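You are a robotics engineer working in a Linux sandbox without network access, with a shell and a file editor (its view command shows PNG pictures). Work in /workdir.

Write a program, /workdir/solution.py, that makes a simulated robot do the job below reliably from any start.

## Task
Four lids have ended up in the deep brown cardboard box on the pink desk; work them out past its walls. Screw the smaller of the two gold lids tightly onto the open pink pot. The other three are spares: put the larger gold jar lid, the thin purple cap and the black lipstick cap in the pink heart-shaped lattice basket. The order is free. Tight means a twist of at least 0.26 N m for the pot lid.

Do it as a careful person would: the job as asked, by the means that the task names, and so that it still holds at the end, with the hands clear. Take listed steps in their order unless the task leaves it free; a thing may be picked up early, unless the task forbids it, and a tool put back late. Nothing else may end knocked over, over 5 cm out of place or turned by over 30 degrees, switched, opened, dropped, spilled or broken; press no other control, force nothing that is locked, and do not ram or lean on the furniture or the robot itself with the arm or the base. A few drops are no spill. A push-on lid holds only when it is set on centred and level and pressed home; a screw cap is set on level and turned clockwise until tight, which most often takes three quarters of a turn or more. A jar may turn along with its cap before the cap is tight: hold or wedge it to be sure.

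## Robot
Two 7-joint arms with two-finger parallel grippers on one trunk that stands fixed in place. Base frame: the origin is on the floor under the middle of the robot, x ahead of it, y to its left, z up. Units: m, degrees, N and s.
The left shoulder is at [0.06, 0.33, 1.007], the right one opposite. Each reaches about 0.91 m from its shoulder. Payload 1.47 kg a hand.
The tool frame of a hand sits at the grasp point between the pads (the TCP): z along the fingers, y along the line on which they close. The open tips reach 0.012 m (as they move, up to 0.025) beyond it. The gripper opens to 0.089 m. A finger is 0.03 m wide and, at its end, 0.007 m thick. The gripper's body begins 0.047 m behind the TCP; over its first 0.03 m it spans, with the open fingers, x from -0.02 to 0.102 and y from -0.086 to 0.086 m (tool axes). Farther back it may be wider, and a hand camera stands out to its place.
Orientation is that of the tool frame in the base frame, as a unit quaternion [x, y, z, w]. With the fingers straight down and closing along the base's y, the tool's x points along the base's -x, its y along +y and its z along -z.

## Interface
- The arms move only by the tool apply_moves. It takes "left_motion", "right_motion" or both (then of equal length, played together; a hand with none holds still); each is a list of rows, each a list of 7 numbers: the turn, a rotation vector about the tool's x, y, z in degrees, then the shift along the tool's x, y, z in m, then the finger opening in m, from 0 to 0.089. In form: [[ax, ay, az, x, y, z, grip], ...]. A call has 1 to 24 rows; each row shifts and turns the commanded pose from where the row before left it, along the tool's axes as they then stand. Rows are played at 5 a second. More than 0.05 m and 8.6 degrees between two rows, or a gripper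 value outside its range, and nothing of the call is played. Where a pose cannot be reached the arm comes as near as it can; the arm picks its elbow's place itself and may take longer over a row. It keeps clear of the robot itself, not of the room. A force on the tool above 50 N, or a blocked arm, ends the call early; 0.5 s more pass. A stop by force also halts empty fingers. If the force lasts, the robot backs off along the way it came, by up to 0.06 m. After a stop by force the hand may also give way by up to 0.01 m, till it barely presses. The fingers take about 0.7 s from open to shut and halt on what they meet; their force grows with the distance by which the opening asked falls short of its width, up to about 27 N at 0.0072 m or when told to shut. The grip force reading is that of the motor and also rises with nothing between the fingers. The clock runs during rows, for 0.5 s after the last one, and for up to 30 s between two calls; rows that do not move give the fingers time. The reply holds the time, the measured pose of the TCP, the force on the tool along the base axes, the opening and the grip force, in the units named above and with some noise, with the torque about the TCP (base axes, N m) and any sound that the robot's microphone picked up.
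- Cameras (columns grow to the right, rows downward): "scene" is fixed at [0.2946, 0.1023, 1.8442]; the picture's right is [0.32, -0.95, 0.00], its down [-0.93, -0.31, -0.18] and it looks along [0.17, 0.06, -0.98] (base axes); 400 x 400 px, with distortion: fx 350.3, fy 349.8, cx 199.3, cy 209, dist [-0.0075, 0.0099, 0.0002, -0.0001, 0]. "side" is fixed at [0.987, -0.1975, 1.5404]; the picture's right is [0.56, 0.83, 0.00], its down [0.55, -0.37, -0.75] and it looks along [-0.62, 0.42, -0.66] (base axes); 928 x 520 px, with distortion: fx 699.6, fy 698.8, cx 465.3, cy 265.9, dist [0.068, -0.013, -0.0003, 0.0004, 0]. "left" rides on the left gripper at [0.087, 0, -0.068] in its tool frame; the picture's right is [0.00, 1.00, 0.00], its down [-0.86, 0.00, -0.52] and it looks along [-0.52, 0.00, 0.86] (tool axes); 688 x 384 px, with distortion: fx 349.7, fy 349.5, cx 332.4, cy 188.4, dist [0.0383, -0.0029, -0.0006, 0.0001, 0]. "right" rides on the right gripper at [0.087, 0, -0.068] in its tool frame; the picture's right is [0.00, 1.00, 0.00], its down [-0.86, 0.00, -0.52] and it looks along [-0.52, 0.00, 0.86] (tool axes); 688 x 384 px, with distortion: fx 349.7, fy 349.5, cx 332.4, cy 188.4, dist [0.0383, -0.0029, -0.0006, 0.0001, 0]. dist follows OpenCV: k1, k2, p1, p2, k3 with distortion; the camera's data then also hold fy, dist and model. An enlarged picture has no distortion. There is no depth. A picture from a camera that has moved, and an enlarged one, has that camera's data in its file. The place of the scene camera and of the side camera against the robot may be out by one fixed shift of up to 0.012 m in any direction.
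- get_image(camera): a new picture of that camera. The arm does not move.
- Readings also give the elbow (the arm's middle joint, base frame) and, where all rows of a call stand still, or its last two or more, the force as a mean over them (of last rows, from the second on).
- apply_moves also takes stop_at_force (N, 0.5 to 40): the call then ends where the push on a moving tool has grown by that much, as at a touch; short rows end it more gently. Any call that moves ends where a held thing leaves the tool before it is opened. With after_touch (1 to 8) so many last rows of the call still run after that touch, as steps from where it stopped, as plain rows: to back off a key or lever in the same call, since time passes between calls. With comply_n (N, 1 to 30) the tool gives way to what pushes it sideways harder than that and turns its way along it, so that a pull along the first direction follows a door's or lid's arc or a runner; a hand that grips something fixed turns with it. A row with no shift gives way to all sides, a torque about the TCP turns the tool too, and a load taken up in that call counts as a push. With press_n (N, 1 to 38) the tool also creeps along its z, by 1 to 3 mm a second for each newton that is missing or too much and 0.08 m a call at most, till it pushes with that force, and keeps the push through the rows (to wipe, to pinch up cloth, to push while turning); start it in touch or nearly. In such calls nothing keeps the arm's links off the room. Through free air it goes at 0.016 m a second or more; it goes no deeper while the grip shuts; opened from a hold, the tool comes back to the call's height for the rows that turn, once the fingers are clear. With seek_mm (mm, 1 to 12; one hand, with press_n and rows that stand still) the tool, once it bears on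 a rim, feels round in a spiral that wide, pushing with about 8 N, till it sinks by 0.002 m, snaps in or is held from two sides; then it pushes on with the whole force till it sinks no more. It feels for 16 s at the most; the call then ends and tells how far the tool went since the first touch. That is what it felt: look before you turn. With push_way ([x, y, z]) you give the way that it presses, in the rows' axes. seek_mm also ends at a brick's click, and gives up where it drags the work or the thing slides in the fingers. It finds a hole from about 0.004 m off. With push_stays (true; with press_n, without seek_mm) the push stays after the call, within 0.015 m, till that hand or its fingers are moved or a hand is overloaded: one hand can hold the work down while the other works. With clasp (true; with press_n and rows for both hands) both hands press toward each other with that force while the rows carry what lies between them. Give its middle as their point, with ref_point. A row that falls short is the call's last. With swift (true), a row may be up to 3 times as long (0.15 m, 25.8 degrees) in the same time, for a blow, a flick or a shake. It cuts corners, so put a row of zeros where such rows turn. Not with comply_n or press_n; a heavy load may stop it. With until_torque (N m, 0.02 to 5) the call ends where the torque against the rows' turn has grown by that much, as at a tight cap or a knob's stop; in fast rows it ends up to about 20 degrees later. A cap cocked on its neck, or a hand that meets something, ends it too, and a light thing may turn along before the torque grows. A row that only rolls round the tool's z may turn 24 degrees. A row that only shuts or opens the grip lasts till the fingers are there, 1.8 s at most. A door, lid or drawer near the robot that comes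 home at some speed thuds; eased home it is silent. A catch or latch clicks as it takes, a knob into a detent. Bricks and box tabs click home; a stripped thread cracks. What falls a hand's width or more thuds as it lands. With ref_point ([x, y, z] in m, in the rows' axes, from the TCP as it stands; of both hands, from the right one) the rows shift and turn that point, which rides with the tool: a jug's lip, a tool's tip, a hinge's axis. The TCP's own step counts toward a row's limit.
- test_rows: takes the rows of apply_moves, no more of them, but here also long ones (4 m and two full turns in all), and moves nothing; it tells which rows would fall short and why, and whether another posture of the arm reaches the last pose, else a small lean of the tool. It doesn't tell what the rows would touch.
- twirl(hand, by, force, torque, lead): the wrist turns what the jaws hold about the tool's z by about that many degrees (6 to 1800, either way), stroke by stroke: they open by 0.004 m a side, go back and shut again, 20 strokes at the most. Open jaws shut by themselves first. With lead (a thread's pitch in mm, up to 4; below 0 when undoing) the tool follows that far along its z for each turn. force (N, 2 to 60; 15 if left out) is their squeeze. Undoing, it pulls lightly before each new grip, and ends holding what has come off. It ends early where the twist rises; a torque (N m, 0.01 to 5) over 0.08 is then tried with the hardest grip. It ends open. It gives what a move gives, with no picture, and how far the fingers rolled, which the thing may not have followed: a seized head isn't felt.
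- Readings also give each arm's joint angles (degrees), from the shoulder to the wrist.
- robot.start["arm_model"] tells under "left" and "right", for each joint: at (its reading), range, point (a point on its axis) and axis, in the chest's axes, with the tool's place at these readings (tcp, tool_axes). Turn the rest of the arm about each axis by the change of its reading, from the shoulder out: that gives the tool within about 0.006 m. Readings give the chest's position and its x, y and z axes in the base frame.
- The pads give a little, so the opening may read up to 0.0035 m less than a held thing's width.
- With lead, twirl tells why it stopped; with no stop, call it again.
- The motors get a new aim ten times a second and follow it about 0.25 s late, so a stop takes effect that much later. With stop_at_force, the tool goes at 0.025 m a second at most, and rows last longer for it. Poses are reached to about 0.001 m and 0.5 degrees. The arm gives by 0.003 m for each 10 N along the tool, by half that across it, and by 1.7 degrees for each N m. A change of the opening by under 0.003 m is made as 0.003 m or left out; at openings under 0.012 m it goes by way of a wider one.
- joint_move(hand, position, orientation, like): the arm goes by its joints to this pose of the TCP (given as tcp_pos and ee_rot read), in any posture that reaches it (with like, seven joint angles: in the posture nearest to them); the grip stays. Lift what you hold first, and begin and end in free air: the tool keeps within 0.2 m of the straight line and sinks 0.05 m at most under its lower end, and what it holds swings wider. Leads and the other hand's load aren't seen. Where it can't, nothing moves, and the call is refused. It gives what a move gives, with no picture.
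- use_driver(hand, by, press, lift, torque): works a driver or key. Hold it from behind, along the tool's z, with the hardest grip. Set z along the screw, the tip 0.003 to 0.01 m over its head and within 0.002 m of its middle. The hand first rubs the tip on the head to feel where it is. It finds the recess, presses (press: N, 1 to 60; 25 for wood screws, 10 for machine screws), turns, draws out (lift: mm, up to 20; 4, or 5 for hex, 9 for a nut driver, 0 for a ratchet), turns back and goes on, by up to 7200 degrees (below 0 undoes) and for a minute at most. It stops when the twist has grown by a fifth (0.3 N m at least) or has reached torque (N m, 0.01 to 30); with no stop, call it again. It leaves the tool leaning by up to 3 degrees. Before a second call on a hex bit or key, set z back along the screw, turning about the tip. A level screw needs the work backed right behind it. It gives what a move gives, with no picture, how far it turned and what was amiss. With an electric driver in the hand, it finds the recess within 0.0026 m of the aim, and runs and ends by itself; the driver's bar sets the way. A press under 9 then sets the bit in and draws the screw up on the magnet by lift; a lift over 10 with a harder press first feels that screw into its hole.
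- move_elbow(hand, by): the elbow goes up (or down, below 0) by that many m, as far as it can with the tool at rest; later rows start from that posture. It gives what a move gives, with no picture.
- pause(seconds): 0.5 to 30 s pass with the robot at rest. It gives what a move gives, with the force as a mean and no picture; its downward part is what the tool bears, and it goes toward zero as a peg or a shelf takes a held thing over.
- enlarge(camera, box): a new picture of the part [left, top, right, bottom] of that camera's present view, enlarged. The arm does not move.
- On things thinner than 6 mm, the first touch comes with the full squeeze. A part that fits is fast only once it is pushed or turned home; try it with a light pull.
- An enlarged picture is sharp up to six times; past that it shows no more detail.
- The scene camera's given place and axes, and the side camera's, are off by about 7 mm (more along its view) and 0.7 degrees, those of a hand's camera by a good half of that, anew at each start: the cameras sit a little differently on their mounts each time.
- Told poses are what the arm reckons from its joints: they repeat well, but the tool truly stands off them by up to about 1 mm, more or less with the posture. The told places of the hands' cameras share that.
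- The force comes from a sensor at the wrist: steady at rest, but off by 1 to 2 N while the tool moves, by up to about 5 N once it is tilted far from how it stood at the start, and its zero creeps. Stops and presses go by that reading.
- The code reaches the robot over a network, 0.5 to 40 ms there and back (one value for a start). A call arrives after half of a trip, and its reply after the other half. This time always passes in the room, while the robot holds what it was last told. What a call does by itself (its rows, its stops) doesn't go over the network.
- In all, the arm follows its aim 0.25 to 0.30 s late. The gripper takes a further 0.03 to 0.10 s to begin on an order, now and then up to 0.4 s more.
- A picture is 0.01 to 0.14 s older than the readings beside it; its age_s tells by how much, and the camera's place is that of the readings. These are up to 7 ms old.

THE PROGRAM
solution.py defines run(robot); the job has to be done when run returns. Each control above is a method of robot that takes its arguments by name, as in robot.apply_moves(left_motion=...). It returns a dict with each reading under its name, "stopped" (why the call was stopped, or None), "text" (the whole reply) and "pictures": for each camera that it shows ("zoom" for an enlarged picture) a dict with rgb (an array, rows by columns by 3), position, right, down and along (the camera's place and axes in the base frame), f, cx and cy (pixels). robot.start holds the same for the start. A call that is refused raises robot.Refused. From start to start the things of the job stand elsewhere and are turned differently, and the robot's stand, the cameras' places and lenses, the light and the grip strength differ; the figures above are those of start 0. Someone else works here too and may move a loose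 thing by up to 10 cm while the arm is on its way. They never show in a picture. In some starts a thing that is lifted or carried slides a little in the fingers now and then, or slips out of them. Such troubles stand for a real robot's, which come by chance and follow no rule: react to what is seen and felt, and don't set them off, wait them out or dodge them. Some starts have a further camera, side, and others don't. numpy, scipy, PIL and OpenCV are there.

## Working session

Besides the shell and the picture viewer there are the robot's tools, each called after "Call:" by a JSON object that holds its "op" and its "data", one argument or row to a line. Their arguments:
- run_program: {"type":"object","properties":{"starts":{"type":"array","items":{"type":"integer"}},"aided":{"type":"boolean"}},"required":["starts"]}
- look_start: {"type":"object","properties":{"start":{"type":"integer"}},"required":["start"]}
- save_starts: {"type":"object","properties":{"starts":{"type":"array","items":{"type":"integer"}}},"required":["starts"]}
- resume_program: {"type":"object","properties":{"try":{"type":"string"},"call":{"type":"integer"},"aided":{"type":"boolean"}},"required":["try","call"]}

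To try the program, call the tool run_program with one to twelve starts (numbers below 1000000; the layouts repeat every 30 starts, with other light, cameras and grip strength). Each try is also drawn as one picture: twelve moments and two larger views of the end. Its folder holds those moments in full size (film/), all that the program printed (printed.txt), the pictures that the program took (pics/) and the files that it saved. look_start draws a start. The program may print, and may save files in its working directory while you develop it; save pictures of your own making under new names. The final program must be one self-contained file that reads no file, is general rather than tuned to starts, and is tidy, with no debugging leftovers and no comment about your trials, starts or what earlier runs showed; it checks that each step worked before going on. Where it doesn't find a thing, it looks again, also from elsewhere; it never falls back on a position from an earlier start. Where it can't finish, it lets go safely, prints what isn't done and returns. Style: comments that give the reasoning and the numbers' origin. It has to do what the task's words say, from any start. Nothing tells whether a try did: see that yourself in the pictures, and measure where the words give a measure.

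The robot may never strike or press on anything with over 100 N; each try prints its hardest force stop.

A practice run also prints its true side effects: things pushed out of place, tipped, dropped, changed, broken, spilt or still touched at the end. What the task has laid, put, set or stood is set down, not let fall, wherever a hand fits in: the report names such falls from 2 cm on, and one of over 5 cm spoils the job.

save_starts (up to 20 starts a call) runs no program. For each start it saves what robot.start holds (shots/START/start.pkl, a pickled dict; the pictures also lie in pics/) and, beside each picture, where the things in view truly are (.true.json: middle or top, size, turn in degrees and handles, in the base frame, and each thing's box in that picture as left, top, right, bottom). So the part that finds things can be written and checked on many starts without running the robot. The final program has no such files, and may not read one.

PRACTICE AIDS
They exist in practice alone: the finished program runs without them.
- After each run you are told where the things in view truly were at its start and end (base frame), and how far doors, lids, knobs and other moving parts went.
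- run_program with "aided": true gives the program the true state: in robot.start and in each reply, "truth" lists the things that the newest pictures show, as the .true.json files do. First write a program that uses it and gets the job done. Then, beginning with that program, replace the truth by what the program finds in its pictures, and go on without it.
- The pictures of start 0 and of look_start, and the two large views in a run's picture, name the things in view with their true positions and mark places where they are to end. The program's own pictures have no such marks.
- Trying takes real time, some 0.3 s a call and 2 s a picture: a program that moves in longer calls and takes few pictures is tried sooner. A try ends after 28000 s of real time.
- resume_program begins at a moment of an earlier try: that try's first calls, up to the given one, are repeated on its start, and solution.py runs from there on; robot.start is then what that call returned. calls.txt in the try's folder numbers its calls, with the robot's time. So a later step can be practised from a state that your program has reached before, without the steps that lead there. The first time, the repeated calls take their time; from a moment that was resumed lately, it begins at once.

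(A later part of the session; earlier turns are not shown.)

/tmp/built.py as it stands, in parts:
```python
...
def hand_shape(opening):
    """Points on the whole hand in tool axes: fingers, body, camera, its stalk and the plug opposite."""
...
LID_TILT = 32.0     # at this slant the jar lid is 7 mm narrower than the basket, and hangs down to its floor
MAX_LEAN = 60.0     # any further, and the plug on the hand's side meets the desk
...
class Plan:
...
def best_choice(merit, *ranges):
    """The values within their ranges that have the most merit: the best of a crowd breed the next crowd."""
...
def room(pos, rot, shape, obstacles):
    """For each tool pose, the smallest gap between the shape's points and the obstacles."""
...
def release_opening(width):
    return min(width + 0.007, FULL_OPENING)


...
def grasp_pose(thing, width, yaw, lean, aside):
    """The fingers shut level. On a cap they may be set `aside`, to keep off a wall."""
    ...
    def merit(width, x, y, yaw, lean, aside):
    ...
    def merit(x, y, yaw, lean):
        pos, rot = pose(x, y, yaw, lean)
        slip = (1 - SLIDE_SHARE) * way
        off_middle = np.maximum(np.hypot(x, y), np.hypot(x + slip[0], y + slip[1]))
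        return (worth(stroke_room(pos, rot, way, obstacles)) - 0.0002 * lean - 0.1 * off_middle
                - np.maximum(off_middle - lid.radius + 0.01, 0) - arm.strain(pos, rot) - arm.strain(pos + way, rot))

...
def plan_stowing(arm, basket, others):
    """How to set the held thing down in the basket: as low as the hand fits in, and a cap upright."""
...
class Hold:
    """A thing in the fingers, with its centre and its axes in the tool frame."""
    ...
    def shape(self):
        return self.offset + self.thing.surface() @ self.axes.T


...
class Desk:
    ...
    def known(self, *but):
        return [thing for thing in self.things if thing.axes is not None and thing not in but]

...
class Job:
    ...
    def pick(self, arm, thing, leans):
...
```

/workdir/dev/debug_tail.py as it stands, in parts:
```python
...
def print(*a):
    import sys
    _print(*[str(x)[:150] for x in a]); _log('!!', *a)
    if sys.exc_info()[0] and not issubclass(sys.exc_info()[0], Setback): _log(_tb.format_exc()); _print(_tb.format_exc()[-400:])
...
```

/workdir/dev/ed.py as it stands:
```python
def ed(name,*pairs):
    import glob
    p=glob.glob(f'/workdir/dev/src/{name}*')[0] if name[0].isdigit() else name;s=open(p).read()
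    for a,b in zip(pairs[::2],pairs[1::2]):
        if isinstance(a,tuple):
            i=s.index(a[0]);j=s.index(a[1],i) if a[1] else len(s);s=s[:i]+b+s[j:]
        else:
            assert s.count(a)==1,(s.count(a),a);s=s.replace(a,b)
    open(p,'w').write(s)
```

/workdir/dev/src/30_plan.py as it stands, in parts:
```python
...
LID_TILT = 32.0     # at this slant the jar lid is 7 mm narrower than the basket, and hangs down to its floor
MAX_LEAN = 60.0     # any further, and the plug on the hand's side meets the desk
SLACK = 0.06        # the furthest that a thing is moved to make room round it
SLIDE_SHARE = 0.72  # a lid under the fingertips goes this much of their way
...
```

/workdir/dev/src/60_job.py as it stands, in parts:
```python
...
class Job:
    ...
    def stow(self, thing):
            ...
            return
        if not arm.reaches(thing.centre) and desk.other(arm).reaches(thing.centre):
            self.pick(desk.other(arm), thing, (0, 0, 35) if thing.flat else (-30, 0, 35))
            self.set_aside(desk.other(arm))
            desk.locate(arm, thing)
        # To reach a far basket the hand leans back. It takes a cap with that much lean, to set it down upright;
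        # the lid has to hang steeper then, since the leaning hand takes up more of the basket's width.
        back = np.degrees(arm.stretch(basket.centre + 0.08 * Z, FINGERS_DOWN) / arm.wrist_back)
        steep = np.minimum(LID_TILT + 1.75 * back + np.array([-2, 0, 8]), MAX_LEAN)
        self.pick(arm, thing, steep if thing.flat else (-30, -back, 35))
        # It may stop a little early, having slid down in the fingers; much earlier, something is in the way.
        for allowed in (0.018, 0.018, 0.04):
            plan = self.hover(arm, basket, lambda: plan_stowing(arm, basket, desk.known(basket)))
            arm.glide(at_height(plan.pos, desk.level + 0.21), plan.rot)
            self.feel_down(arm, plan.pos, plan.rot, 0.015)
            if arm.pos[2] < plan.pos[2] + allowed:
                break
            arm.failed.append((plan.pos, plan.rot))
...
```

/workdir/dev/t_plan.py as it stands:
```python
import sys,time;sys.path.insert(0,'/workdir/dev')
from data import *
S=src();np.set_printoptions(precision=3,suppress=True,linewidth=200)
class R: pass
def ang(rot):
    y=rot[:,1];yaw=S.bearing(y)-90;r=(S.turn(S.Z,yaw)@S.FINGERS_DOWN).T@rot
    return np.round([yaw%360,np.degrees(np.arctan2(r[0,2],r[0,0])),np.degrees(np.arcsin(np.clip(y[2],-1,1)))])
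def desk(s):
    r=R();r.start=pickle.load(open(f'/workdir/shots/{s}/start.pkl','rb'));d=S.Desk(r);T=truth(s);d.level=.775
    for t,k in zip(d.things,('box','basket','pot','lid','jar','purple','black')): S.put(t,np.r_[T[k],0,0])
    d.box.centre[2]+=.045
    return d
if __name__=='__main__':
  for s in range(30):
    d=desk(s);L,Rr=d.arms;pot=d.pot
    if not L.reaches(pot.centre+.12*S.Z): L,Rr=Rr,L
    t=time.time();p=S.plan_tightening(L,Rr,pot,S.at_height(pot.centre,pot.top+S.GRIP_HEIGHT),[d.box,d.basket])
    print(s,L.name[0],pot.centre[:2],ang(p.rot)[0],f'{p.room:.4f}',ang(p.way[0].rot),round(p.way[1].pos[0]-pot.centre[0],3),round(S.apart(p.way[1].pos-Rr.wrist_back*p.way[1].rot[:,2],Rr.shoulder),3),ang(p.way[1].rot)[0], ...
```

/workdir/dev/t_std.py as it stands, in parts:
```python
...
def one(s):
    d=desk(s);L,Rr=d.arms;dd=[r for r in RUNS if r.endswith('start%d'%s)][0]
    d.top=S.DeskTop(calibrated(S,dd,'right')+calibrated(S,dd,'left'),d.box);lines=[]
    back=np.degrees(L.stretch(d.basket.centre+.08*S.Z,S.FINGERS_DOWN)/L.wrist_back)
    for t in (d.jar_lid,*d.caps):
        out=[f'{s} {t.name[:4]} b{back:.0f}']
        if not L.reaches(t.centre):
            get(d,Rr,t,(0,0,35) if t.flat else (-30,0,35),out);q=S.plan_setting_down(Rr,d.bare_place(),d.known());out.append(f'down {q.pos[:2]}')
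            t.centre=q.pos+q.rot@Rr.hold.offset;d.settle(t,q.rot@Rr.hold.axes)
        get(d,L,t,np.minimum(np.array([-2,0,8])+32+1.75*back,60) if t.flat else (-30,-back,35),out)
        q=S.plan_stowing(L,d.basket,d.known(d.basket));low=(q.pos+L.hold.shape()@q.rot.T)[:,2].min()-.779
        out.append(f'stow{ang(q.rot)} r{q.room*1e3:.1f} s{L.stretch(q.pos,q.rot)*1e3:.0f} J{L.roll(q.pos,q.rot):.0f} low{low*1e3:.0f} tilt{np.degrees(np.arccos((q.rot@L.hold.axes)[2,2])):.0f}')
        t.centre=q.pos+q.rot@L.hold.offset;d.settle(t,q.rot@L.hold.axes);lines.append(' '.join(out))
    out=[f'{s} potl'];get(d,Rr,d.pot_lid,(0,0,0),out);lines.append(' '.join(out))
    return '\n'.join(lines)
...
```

```bash
cd /workdir; export OMP_NUM_THREADS=1; python3 - <<'E'
import sys;sys.path.insert(0,'dev')
from ed import ed
ed('60','steep = np.minimum(LID_TILT + 1.75 * back + np.array([-2, 0, 8]), MAX_LEAN)\n        self.pick(arm, thing, steep if thing.flat else (-30, -back, 35))',
 'self.pick(arm, thing, np.array([-2, 0, 8]) + LID_TILT + 0.6 * back if thing.flat else (-30, -back, 35))')
ed('30','MAX_LEAN = 60.0     # any further, and the plug on the hand\'s side meets the desk\n','')
ed('/workdir/dev/t_std.py','np.minimum(np.array([-2,0,8])+32+1.75*back,60)','np.array([-2,0,8])+32+.6*back')
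E
cat > /tmp/t10.py <<'E'
import sys;sys.path.insert(0,'/workdir/dev')
from t_plan import *
from multiprocessing import Pool
def one(a):
    s,lean=a
    d=desk(s);L,Rr=d.arms;t=d.jar_lid
    t.centre=np.array([.572,-.026,.782])
    pos,rot=S.grasp_pose(t,t.width,np.array(90.),np.array(float(lean)),np.array(0.))
    L.hold=S.Hold(t,(t.centre-pos)@rot,rot.T@t.axes,t.width,(pos,rot));t.axes=None
    out=[];t0=time.process_time()
    for seed in range(8):
        old=np.random.default_rng
        S.np.random.default_rng=lambda s,o=old,k=seed:o(k)
        q=S.plan_stowing(L,d.basket,d.known(d.basket))
        S.np.random.default_rng=old
        sh=np.vstack([S.hand_shape(S.release_opening(t.width)),L.hold.shape()])
        low=(q.pos+L.hold.shape()@q.rot.T)[:,2].min()-.779
        dz=np.arange(0,low+1e-6,.001)
        g=S.room(q.pos-dz[:,None]*S.Z,q.rot,sh,[d.basket]);k=np.argmax(np.r_[g,-1]<0);k=min(k,len(dz)-1)
        out.append(f'r{q.room*1e3:.1f}/{low*1e3:.0f}/{(low-dz[k])*1e3:.0f}')
    return f'{s} {lean} '+' '.join(out)+f' {(time.process_time()-t0)/8:.1f}s'
with Pool(2) as P: print('\n'.join(P.map(one,[(10,42),(10,46)]+[(s,l) for s in (0,5,14) for l in (30,32,35,38)])))
E
python3 /tmp/t10.py
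```

```text
10 42 r3.1/40/35 r3.4/40/36 r2.9/39/34 r2.9/40/37 r2.1/40/37 r3.0/40/37 r3.6/40/34 r2.7/40/37 0.5s
10 46 r2.9/40/37 r3.0/40/33 r3.0/40/36 r2.9/38/34 r4.0/40/35 r3.3/40/36 r3.0/40/36 r3.1/39/35 0.5s
0 30 r2.4/16/11 r2.7/11/6 r2.8/24/8 r2.6/19/11 r2.6/13/9 r3.1/24/8 r2.7/12/8 r2.5/11/6 0.5s
0 32 r3.1/23/8 r3.4/24/6 r2.9/28/9 r3.0/16/9 r2.9/14/7 r3.1/13/7 r3.1/32/4 r3.3/33/8 0.5s
0 35 r3.2/9/5 r3.1/12/4 r4.1/29/6 r3.2/10/6 r3.1/25/6 r2.9/11/7 r3.0/21/5 r2.8/13/10 0.5s
0 38 r3.0/11/2 r3.1/14/3 r3.2/28/7 r3.0/26/19 r3.3/11/4 r3.2/20/11 r3.6/12/6 r3.7/9/4 0.5s
5 30 r2.8/21/10 r2.7/19/10 r2.5/15/7 r2.8/17/10 r2.6/14/8 r2.8/22/10 r2.4/13/10 r2.7/13/7 0.5s
5 32 r2.5/12/9 r2.7/38/33 r2.8/22/10 r2.6/9/6 r3.0/14/9 r2.9/16/11 r2.7/11/7 r3.1/12/4 0.5s
5 35 r2.9/11/6 r3.2/15/10 r3.2/25/7 r3.4/15/7 r3.4/24/8 r3.0/23/14 r3.5/34/30 r3.0/27/10 0.5s
5 38 r3.1/10/5 r3.7/22/10 r3.5/26/22 r3.0/8/4 r3.4/23/7 r2.9/11/0 r3.0/30/22 r3.1/10/5 0.5s
14 30 r2.4/14/11 r3.5/30/9 r3.1/15/8 r2.8/15/9 r2.5/15/7 r3.1/25/7 r2.9/16/9 r2.9/20/8 0.5s
14 32 r3.1/12/6 r3.0/13/8 r2.4/16/12 r3.2/16/9 r2.6/13/10 r3.2/25/7 r3.5/35/31 r2.8/14/8 0.5s
14 35 r2.9/13/9 r2.9/11/7 r3.8/22/5 r3.4/22/4 r2.9/10/6 r3.3/21/4 r3.4/15/4 r3.3/16/11 0.6s
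14 38 r3.1/10/1 r3.1/10/3 r3.1/23/11 r3.0/10/6 r4.4/20/5 r2.9/12/4 r2.9/6/1 r3.4/19/5 0.5s
```

```bash
cd /workdir; export OMP_NUM_THREADS=1; python3 - <<'E'
import sys;sys.path.insert(0,'dev')
from ed import ed
ed('30',('def best_choice','def room('),'''def best_choice(merit, *ranges):
    """The values within their ranges that have the most merit: the best of a crowd breed the next crowd.
    Steps as from one of them to another follow the narrow ridges that tight places make."""
    low, high = np.array(ranges, float).T
    random = np.random.default_rng(0)
    choices = random.uniform(low, high, (1500, len(low)))
    for spread in np.geomspace(0.15, 0.003, 16):
        best = choices[np.argsort(-merit(*choices.T))[:20]]
        steps = np.vstack([random.normal(0, spread, (100, len(low))) * (high - low),
                           0.7 * (random.choice(best, 100) - random.choice(best, 100))])
        choices = np.vstack([best, np.clip(random.choice(best, 200) + steps, low, high)])
    return choices[merit(*choices.T).argmax()]


''')
E
python3 /tmp/t10.py
```

```text
10 42 r2.5/40/37 r3.0/40/36 r3.0/40/36 r3.0/40/35 r3.0/40/36 r3.1/35/31 r3.0/40/36 r3.0/40/36 0.7s
10 46 r3.0/39/35 r3.0/39/35 r3.0/40/35 r3.0/39/35 r3.0/39/34 r3.0/40/34 r3.0/39/35 r3.0/40/35 0.7s
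0 30 r3.0/12/8 r3.0/12/8 r3.0/12/8 r3.0/12/8 r3.0/12/8 r3.0/12/8 r2.4/10/6 r3.0/11/7 0.9s
0 32 r3.0/10/6 r3.0/12/8 r3.1/12/8 r3.1/11/7 r3.0/10/6 r3.0/11/7 r3.0/10/6 r3.0/18/7 0.9s
0 35 r3.0/8/4 r3.0/14/10 r3.1/9/5 r3.3/18/4 r3.1/9/5 r3.0/8/4 r3.0/16/4 r3.1/8/4 0.8s
0 38 r3.0/7/3 r3.0/6/2 r3.0/10/6 r3.0/8/4 r3.0/7/3 r3.1/7/3 r3.1/10/4 r3.3/8/4 0.9s
5 30 r2.9/13/9 r2.8/14/10 r2.7/14/10 r2.8/14/10 r2.8/14/10 r2.6/16/11 r2.9/12/8 r3.0/12/8 0.9s
5 32 r3.0/12/8 r3.0/13/9 r3.1/13/9 r3.0/12/8 r3.0/12/8 r3.0/13/9 r3.0/13/8 r3.0/13/9 0.8s
5 35 r3.1/10/6 r3.0/11/7 r3.0/12/8 r3.0/10/6 r3.2/11/7 r3.0/9/5 r3.0/8/4 r2.9/11/7 0.9s
5 38 r3.0/15/11 r3.0/9/5 r3.0/12/8 r3.0/8/4 r3.0/8/4 r3.0/8/4 r3.0/12/8 r3.0/7/3 0.9s
14 30 r3.0/11/7 r3.0/12/8 r3.0/12/8 r3.0/12/8 r3.0/15/9 r2.9/12/8 r3.0/12/8 r3.0/12/8 0.9s
14 32 r3.1/11/7 r3.0/11/7 r3.0/11/7 r3.0/11/7 r3.0/14/8 r3.0/10/6 r3.0/12/7 r3.0/12/8 0.9s
14 35 r3.1/10/6 r3.0/8/4 r3.0/10/5 r3.1/9/5 r2.9/9/5 r3.1/9/5 r3.1/8/4 r3.0/8/4 0.9s
14 38 r3.1/6/2 r3.0/6/1 r3.1/6/2 r3.0/13/5 r3.0/7/3 r3.1/6/2 r3.0/6/2 r3.0/7/3 0.8s
```

```bash
cd /workdir; export OMP_NUM_THREADS=1; python3 - <<'E'
import sys;sys.path.insert(0,'dev')
from ed import ed
ed('30','(-20, 15), (-14, 14)','(-20, 15), (-12, 12)')
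E
time python3 dev/t_std.py; python3 dev/t_plan.py
```

```text
0 jar  b0 slide[180.   0.   0.] r12 [ 17. -21.] l[200.  32.   0.] r10 s0 stow[ 0. -1. 12.] r3.0 s0 J174 low10 tilt35
0 purp b0 l[186.   0.   0.] r12 s0 stow[345.  -0.   0.] r3.5 s0 J163 low0 tilt0
0 lips b0 l[170.  -0.   0.] r12 s0 stow[360.  -1.  -0.] r3.1 s0 J178 low0 tilt1
0 potl slide[270.   0.   0.] r12 [-26.  25.] r[315.   0.   0.] r12 s0
3 jar  b0 slide[180.   0.   0.] r12 [ 17. -21.] l[200.  32.   0.] r10 s0 stow[ 1. -0.  7.] r3.0 s0 J173 low10 tilt33
3 purp b0 l[182.   0.   0.] r12 s0 stow[345.   0.  -0.] r3.6 s0 J163 low0 tilt0
3 lips b0 l[159.  -0.   0.] r12 s0 stow[345.   0.   0.] r3.0 s0 J156 low17 tilt0
3 potl slide[270.   0.   0.] r12 [-21.  31.] r[319.   0.   0.] r12 s0
5 jar  b0 slide[180.   0.   0.] r12 [ 17. -21.] l[200.  32.   0.] r10 s0 stow[359.  -0.  11.] r3.0 s0 J182 low11 tilt34
5 purp b0 l[200.   0.   0.] r12 s0 stow[345.   0.  -0.] r3.1 s0 J172 low0 tilt0
5 lips b0 l[173.  -0.   0.] r12 s0 stow[353.  -3.  -2.] r3.0 s0 J180 low-0 tilt4
5 potl slide[180.   0.   0.] r12 [-32.  19.] r[310.   0.   0.] r12 s0
6 jar  b0 slide[180.   0.   0.] r12 [ 16. -21.] l[200.  32.   0.] r10 s0 stow[357.   1.  12.] r3.0 s0 J180 low12 tilt32
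6 purp b0 l[162.  -0.   0.] r12 s0 stow[345.   0.   0.] r3.0 s0 J173 low0 tilt0
6 lips b0 l[171.   0.   0.] r12 s0 stow[345.  -0.  -0.] r3.0 s0 J166 low17 tilt0
6 potl slide[270.   0.   0.] r12 [-30.  21.] r[311.   0.   0.] r12 s0
1 jar  b0 slide[180.   0.   0.] r12 [ 16. -21.] l[200.  32.   0.] r10 s0 stow[ 0. -1. 12.] r3.0 s0 J178 low10 tilt34
1 purp b0 l[191.  -0.   0.] r12 s0 stow[345.  -0.  -0.] r3.4 s0 J168 low0 tilt0
1 lips b0 l[196.  -0.   0.] r12 s0 stow[357.  -2.  -1.] r3.1 s0 J180 low0 tilt2
1 potl slide[270.   0.   0.] r12 [-29.  22.] r[312.   0.   0.] r12 s0
2 jar  b0 slide[180.   0.   0.] r12 [ 17. -21.] l[200.  32.   0.] r10 s0 stow[ 1. -1. 12.] r3.0 s0 J179 low11 tilt34
2 purp b0 l[162.  -0.   0.] r12 s0 stow[345.   0.  -0.] r3.1 s0 J168 low0 tilt0
2 lips b0 l[178.  -0.   0.] r12 s0 stow[356.  -3.  -1.] r3.1 s0 J179 low0 tilt3
2 potl slide[270.   0.   0.] r12 [-25.  26.] r[315.   0.   0.] r12 s0
14 jar  b0 slide[180.   0.   0.] r12 [ 17. -21.] l[200.  32.   0.] r10 s0 stow[ 2. -1. 12.] r3.0 s0 J176 low10 tilt35
14 purp b0 l[175.   0.   0.] r12 s0 stow[345.  -0.   0.] r3.9 s0 J163 low0 tilt0
14 lips b0 l[200.  -0.   0.] r12 s0 stow[360.  -1.  -1.] r3.1 s0 J178 low0 tilt1
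14 potl slide[270.   0.   0.] r12 [-26.  26.] r[315.   0.   0.] r12 s0
10 jar  b16 slide[255.   0.   0.] r12 [-10. -28.] r[213.   9.   0.] r11 s0 down [ 0.574 -0.025] slide[175.   0.   0.] r12 [  9. -23.] l[187.  41.   0.] r12 s0 stow[350. -14.  -7.] r3.0 s0 J180 low40 tilt56
10 purp b16 r[190.   0.   0.] r12 s0 down [ 0.565 -0.03 ] l[230. -16.   0.] r12 s0 stow[346. -20.  -3.] r3.1 s0 J179 low0 tilt5
10 lips b16 r[171.   0.   0.] r12 s0 down [ 0.565 -0.03 ] l[187. -16.   0.] r12 s0 stow[351. -17.  -2.] r3.2 s1 J180 low17 tilt2
10 potl slide[270.   0.   0.] r12 [-36.  13.] r[306.   0.   0.] r12 s0
0 l [ 0.397 -0.086] 246.0 0.0120 [249. -27.   7.] -0.0 0.308 262.0 3.0
1 l [ 0.441 -0.032] 242.0 0.0120 [243. -28.   4.] -0.001 0.322 251.0 3.0
2 l [ 0.407 -0.121] 234.0 0.0120 [250. -27.   7.] -0.0 0.321 263.0 3.0
3 l [0.367 0.03 ] 218.0 0.0120 [239. -27.   6.] -0.01 0.272 251.0 2.8
4 l [0.363 0.025] 224.0 0.0120 [243. -28.   5.] -0.007 0.271 252.0 3.5
5 l [0.466 0.038] 219.0 0.0120 [237. -28.   3.] -0.001 0.348 242.0 3.5
6 l [ 0.413 -0.103] 223.0 0.0120 [250. -28.   2.] -0.01 0.284 254.0 2.5
7 l [0.41  0.152] 226.0 0.0120 [227. -28.   4.] -0.002 0.375 234.0 2.7
8 l [ 0.445 -0.074] 238.0 0.0120 [240. -27.   7.] -0.001 0.323 253.0 2.7
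9 l [ 0.376 -0.036] 197.0 0.0120 [251. -28.   3.] -0.021 0.253 256.0 2.6
10 r [ 0.552 -0.189] 160.0 0.0120 [156. -20. -20.] -0.001 0.515 113.0 2.6
11 l [0.35  0.038] 250.0 0.0120 [265. -28.  -4.] -0.001 0.287 258.0 2.9
12 l [ 0.426 -0.037] 197.0 0.0120 [251. -28.   3.] -0.021 0.302 256.0 3.2
13 l [0.42  0.105] 214.0 0.0120 [221. -28.   5.] -0.002 0.344 230.0 2.5
14 l [0.473 0.029] 210.0 0.0120 [240. -27.   6.] -0.016 0.36 251.0 2.9
15 l [0.404 0.113] 249.0 0.0120 [247. -27.  -8.] -0.002 0.34 232.0 2.9
16 l [ 0.413 -0.048] 224.0 0.0120 [251. -28.   4.] -0.006 0.307 258.0 2.8
17 l [0.464 0.079] 222.0 0.0120 [244. -28.   1.] -0.001 0.376 246.0 2.5
18 l [ 0.45  -0.039] 236.0 0.0120 [238. -27.   6.] -0.001 0.322 249.0 2.5
19 l [0.443 0.133] 217.0 0.0120 [218. -27.   6.] -0.002 0.38 230.0 2.5
20 l [0.374 0.013] 209.0 0.0120 [247. -28.   3.] -0.02 0.267 254.0 2.4
21 l [ 0.391 -0.141] 250.0 0.0120 [254. -27.   7.] -0.0 0.324 268.0 2.4
22 l [ 0.407 -0.239] 239.0 0.0120 [251. -28.   4.] -0.001 0.325 258.0 2.4
23 l [0.462 0.146] 225.0 0.0120 [228. -28.   1.] -0.002 0.402 230.0 2.4
24 l [ 0.423 -0.016] 210.0 0.0120 [237. -27.   7.] -0.015 0.294 250.0 2.7
25 l [ 0.426 -0.045] 199.0 0.0120 [249. -28.   3.] -0.022 0.292 254.0 2.7
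26 l [ 0.443 -0.088] 243.0 0.0120 [244. -28.   5.] -0.001 0.324 254.0 2.8
27 l [ 0.473 -0.037] 211.0 0.0115 [224. -27.   7.] -0.018 0.296 237.0 2.9
28 l [ 0.454 -0.12 ] 242.0 0.0120 [250. -28.   2.] -0.001 0.334 254.0 2.9
29 l [0.354 0.15 ] 224.0 0.0120 [225. -27.   7.] -0.002 0.342 239.0 2.8
real	1m53.080s
user	3m11.898s
sys	0m12.839s
```

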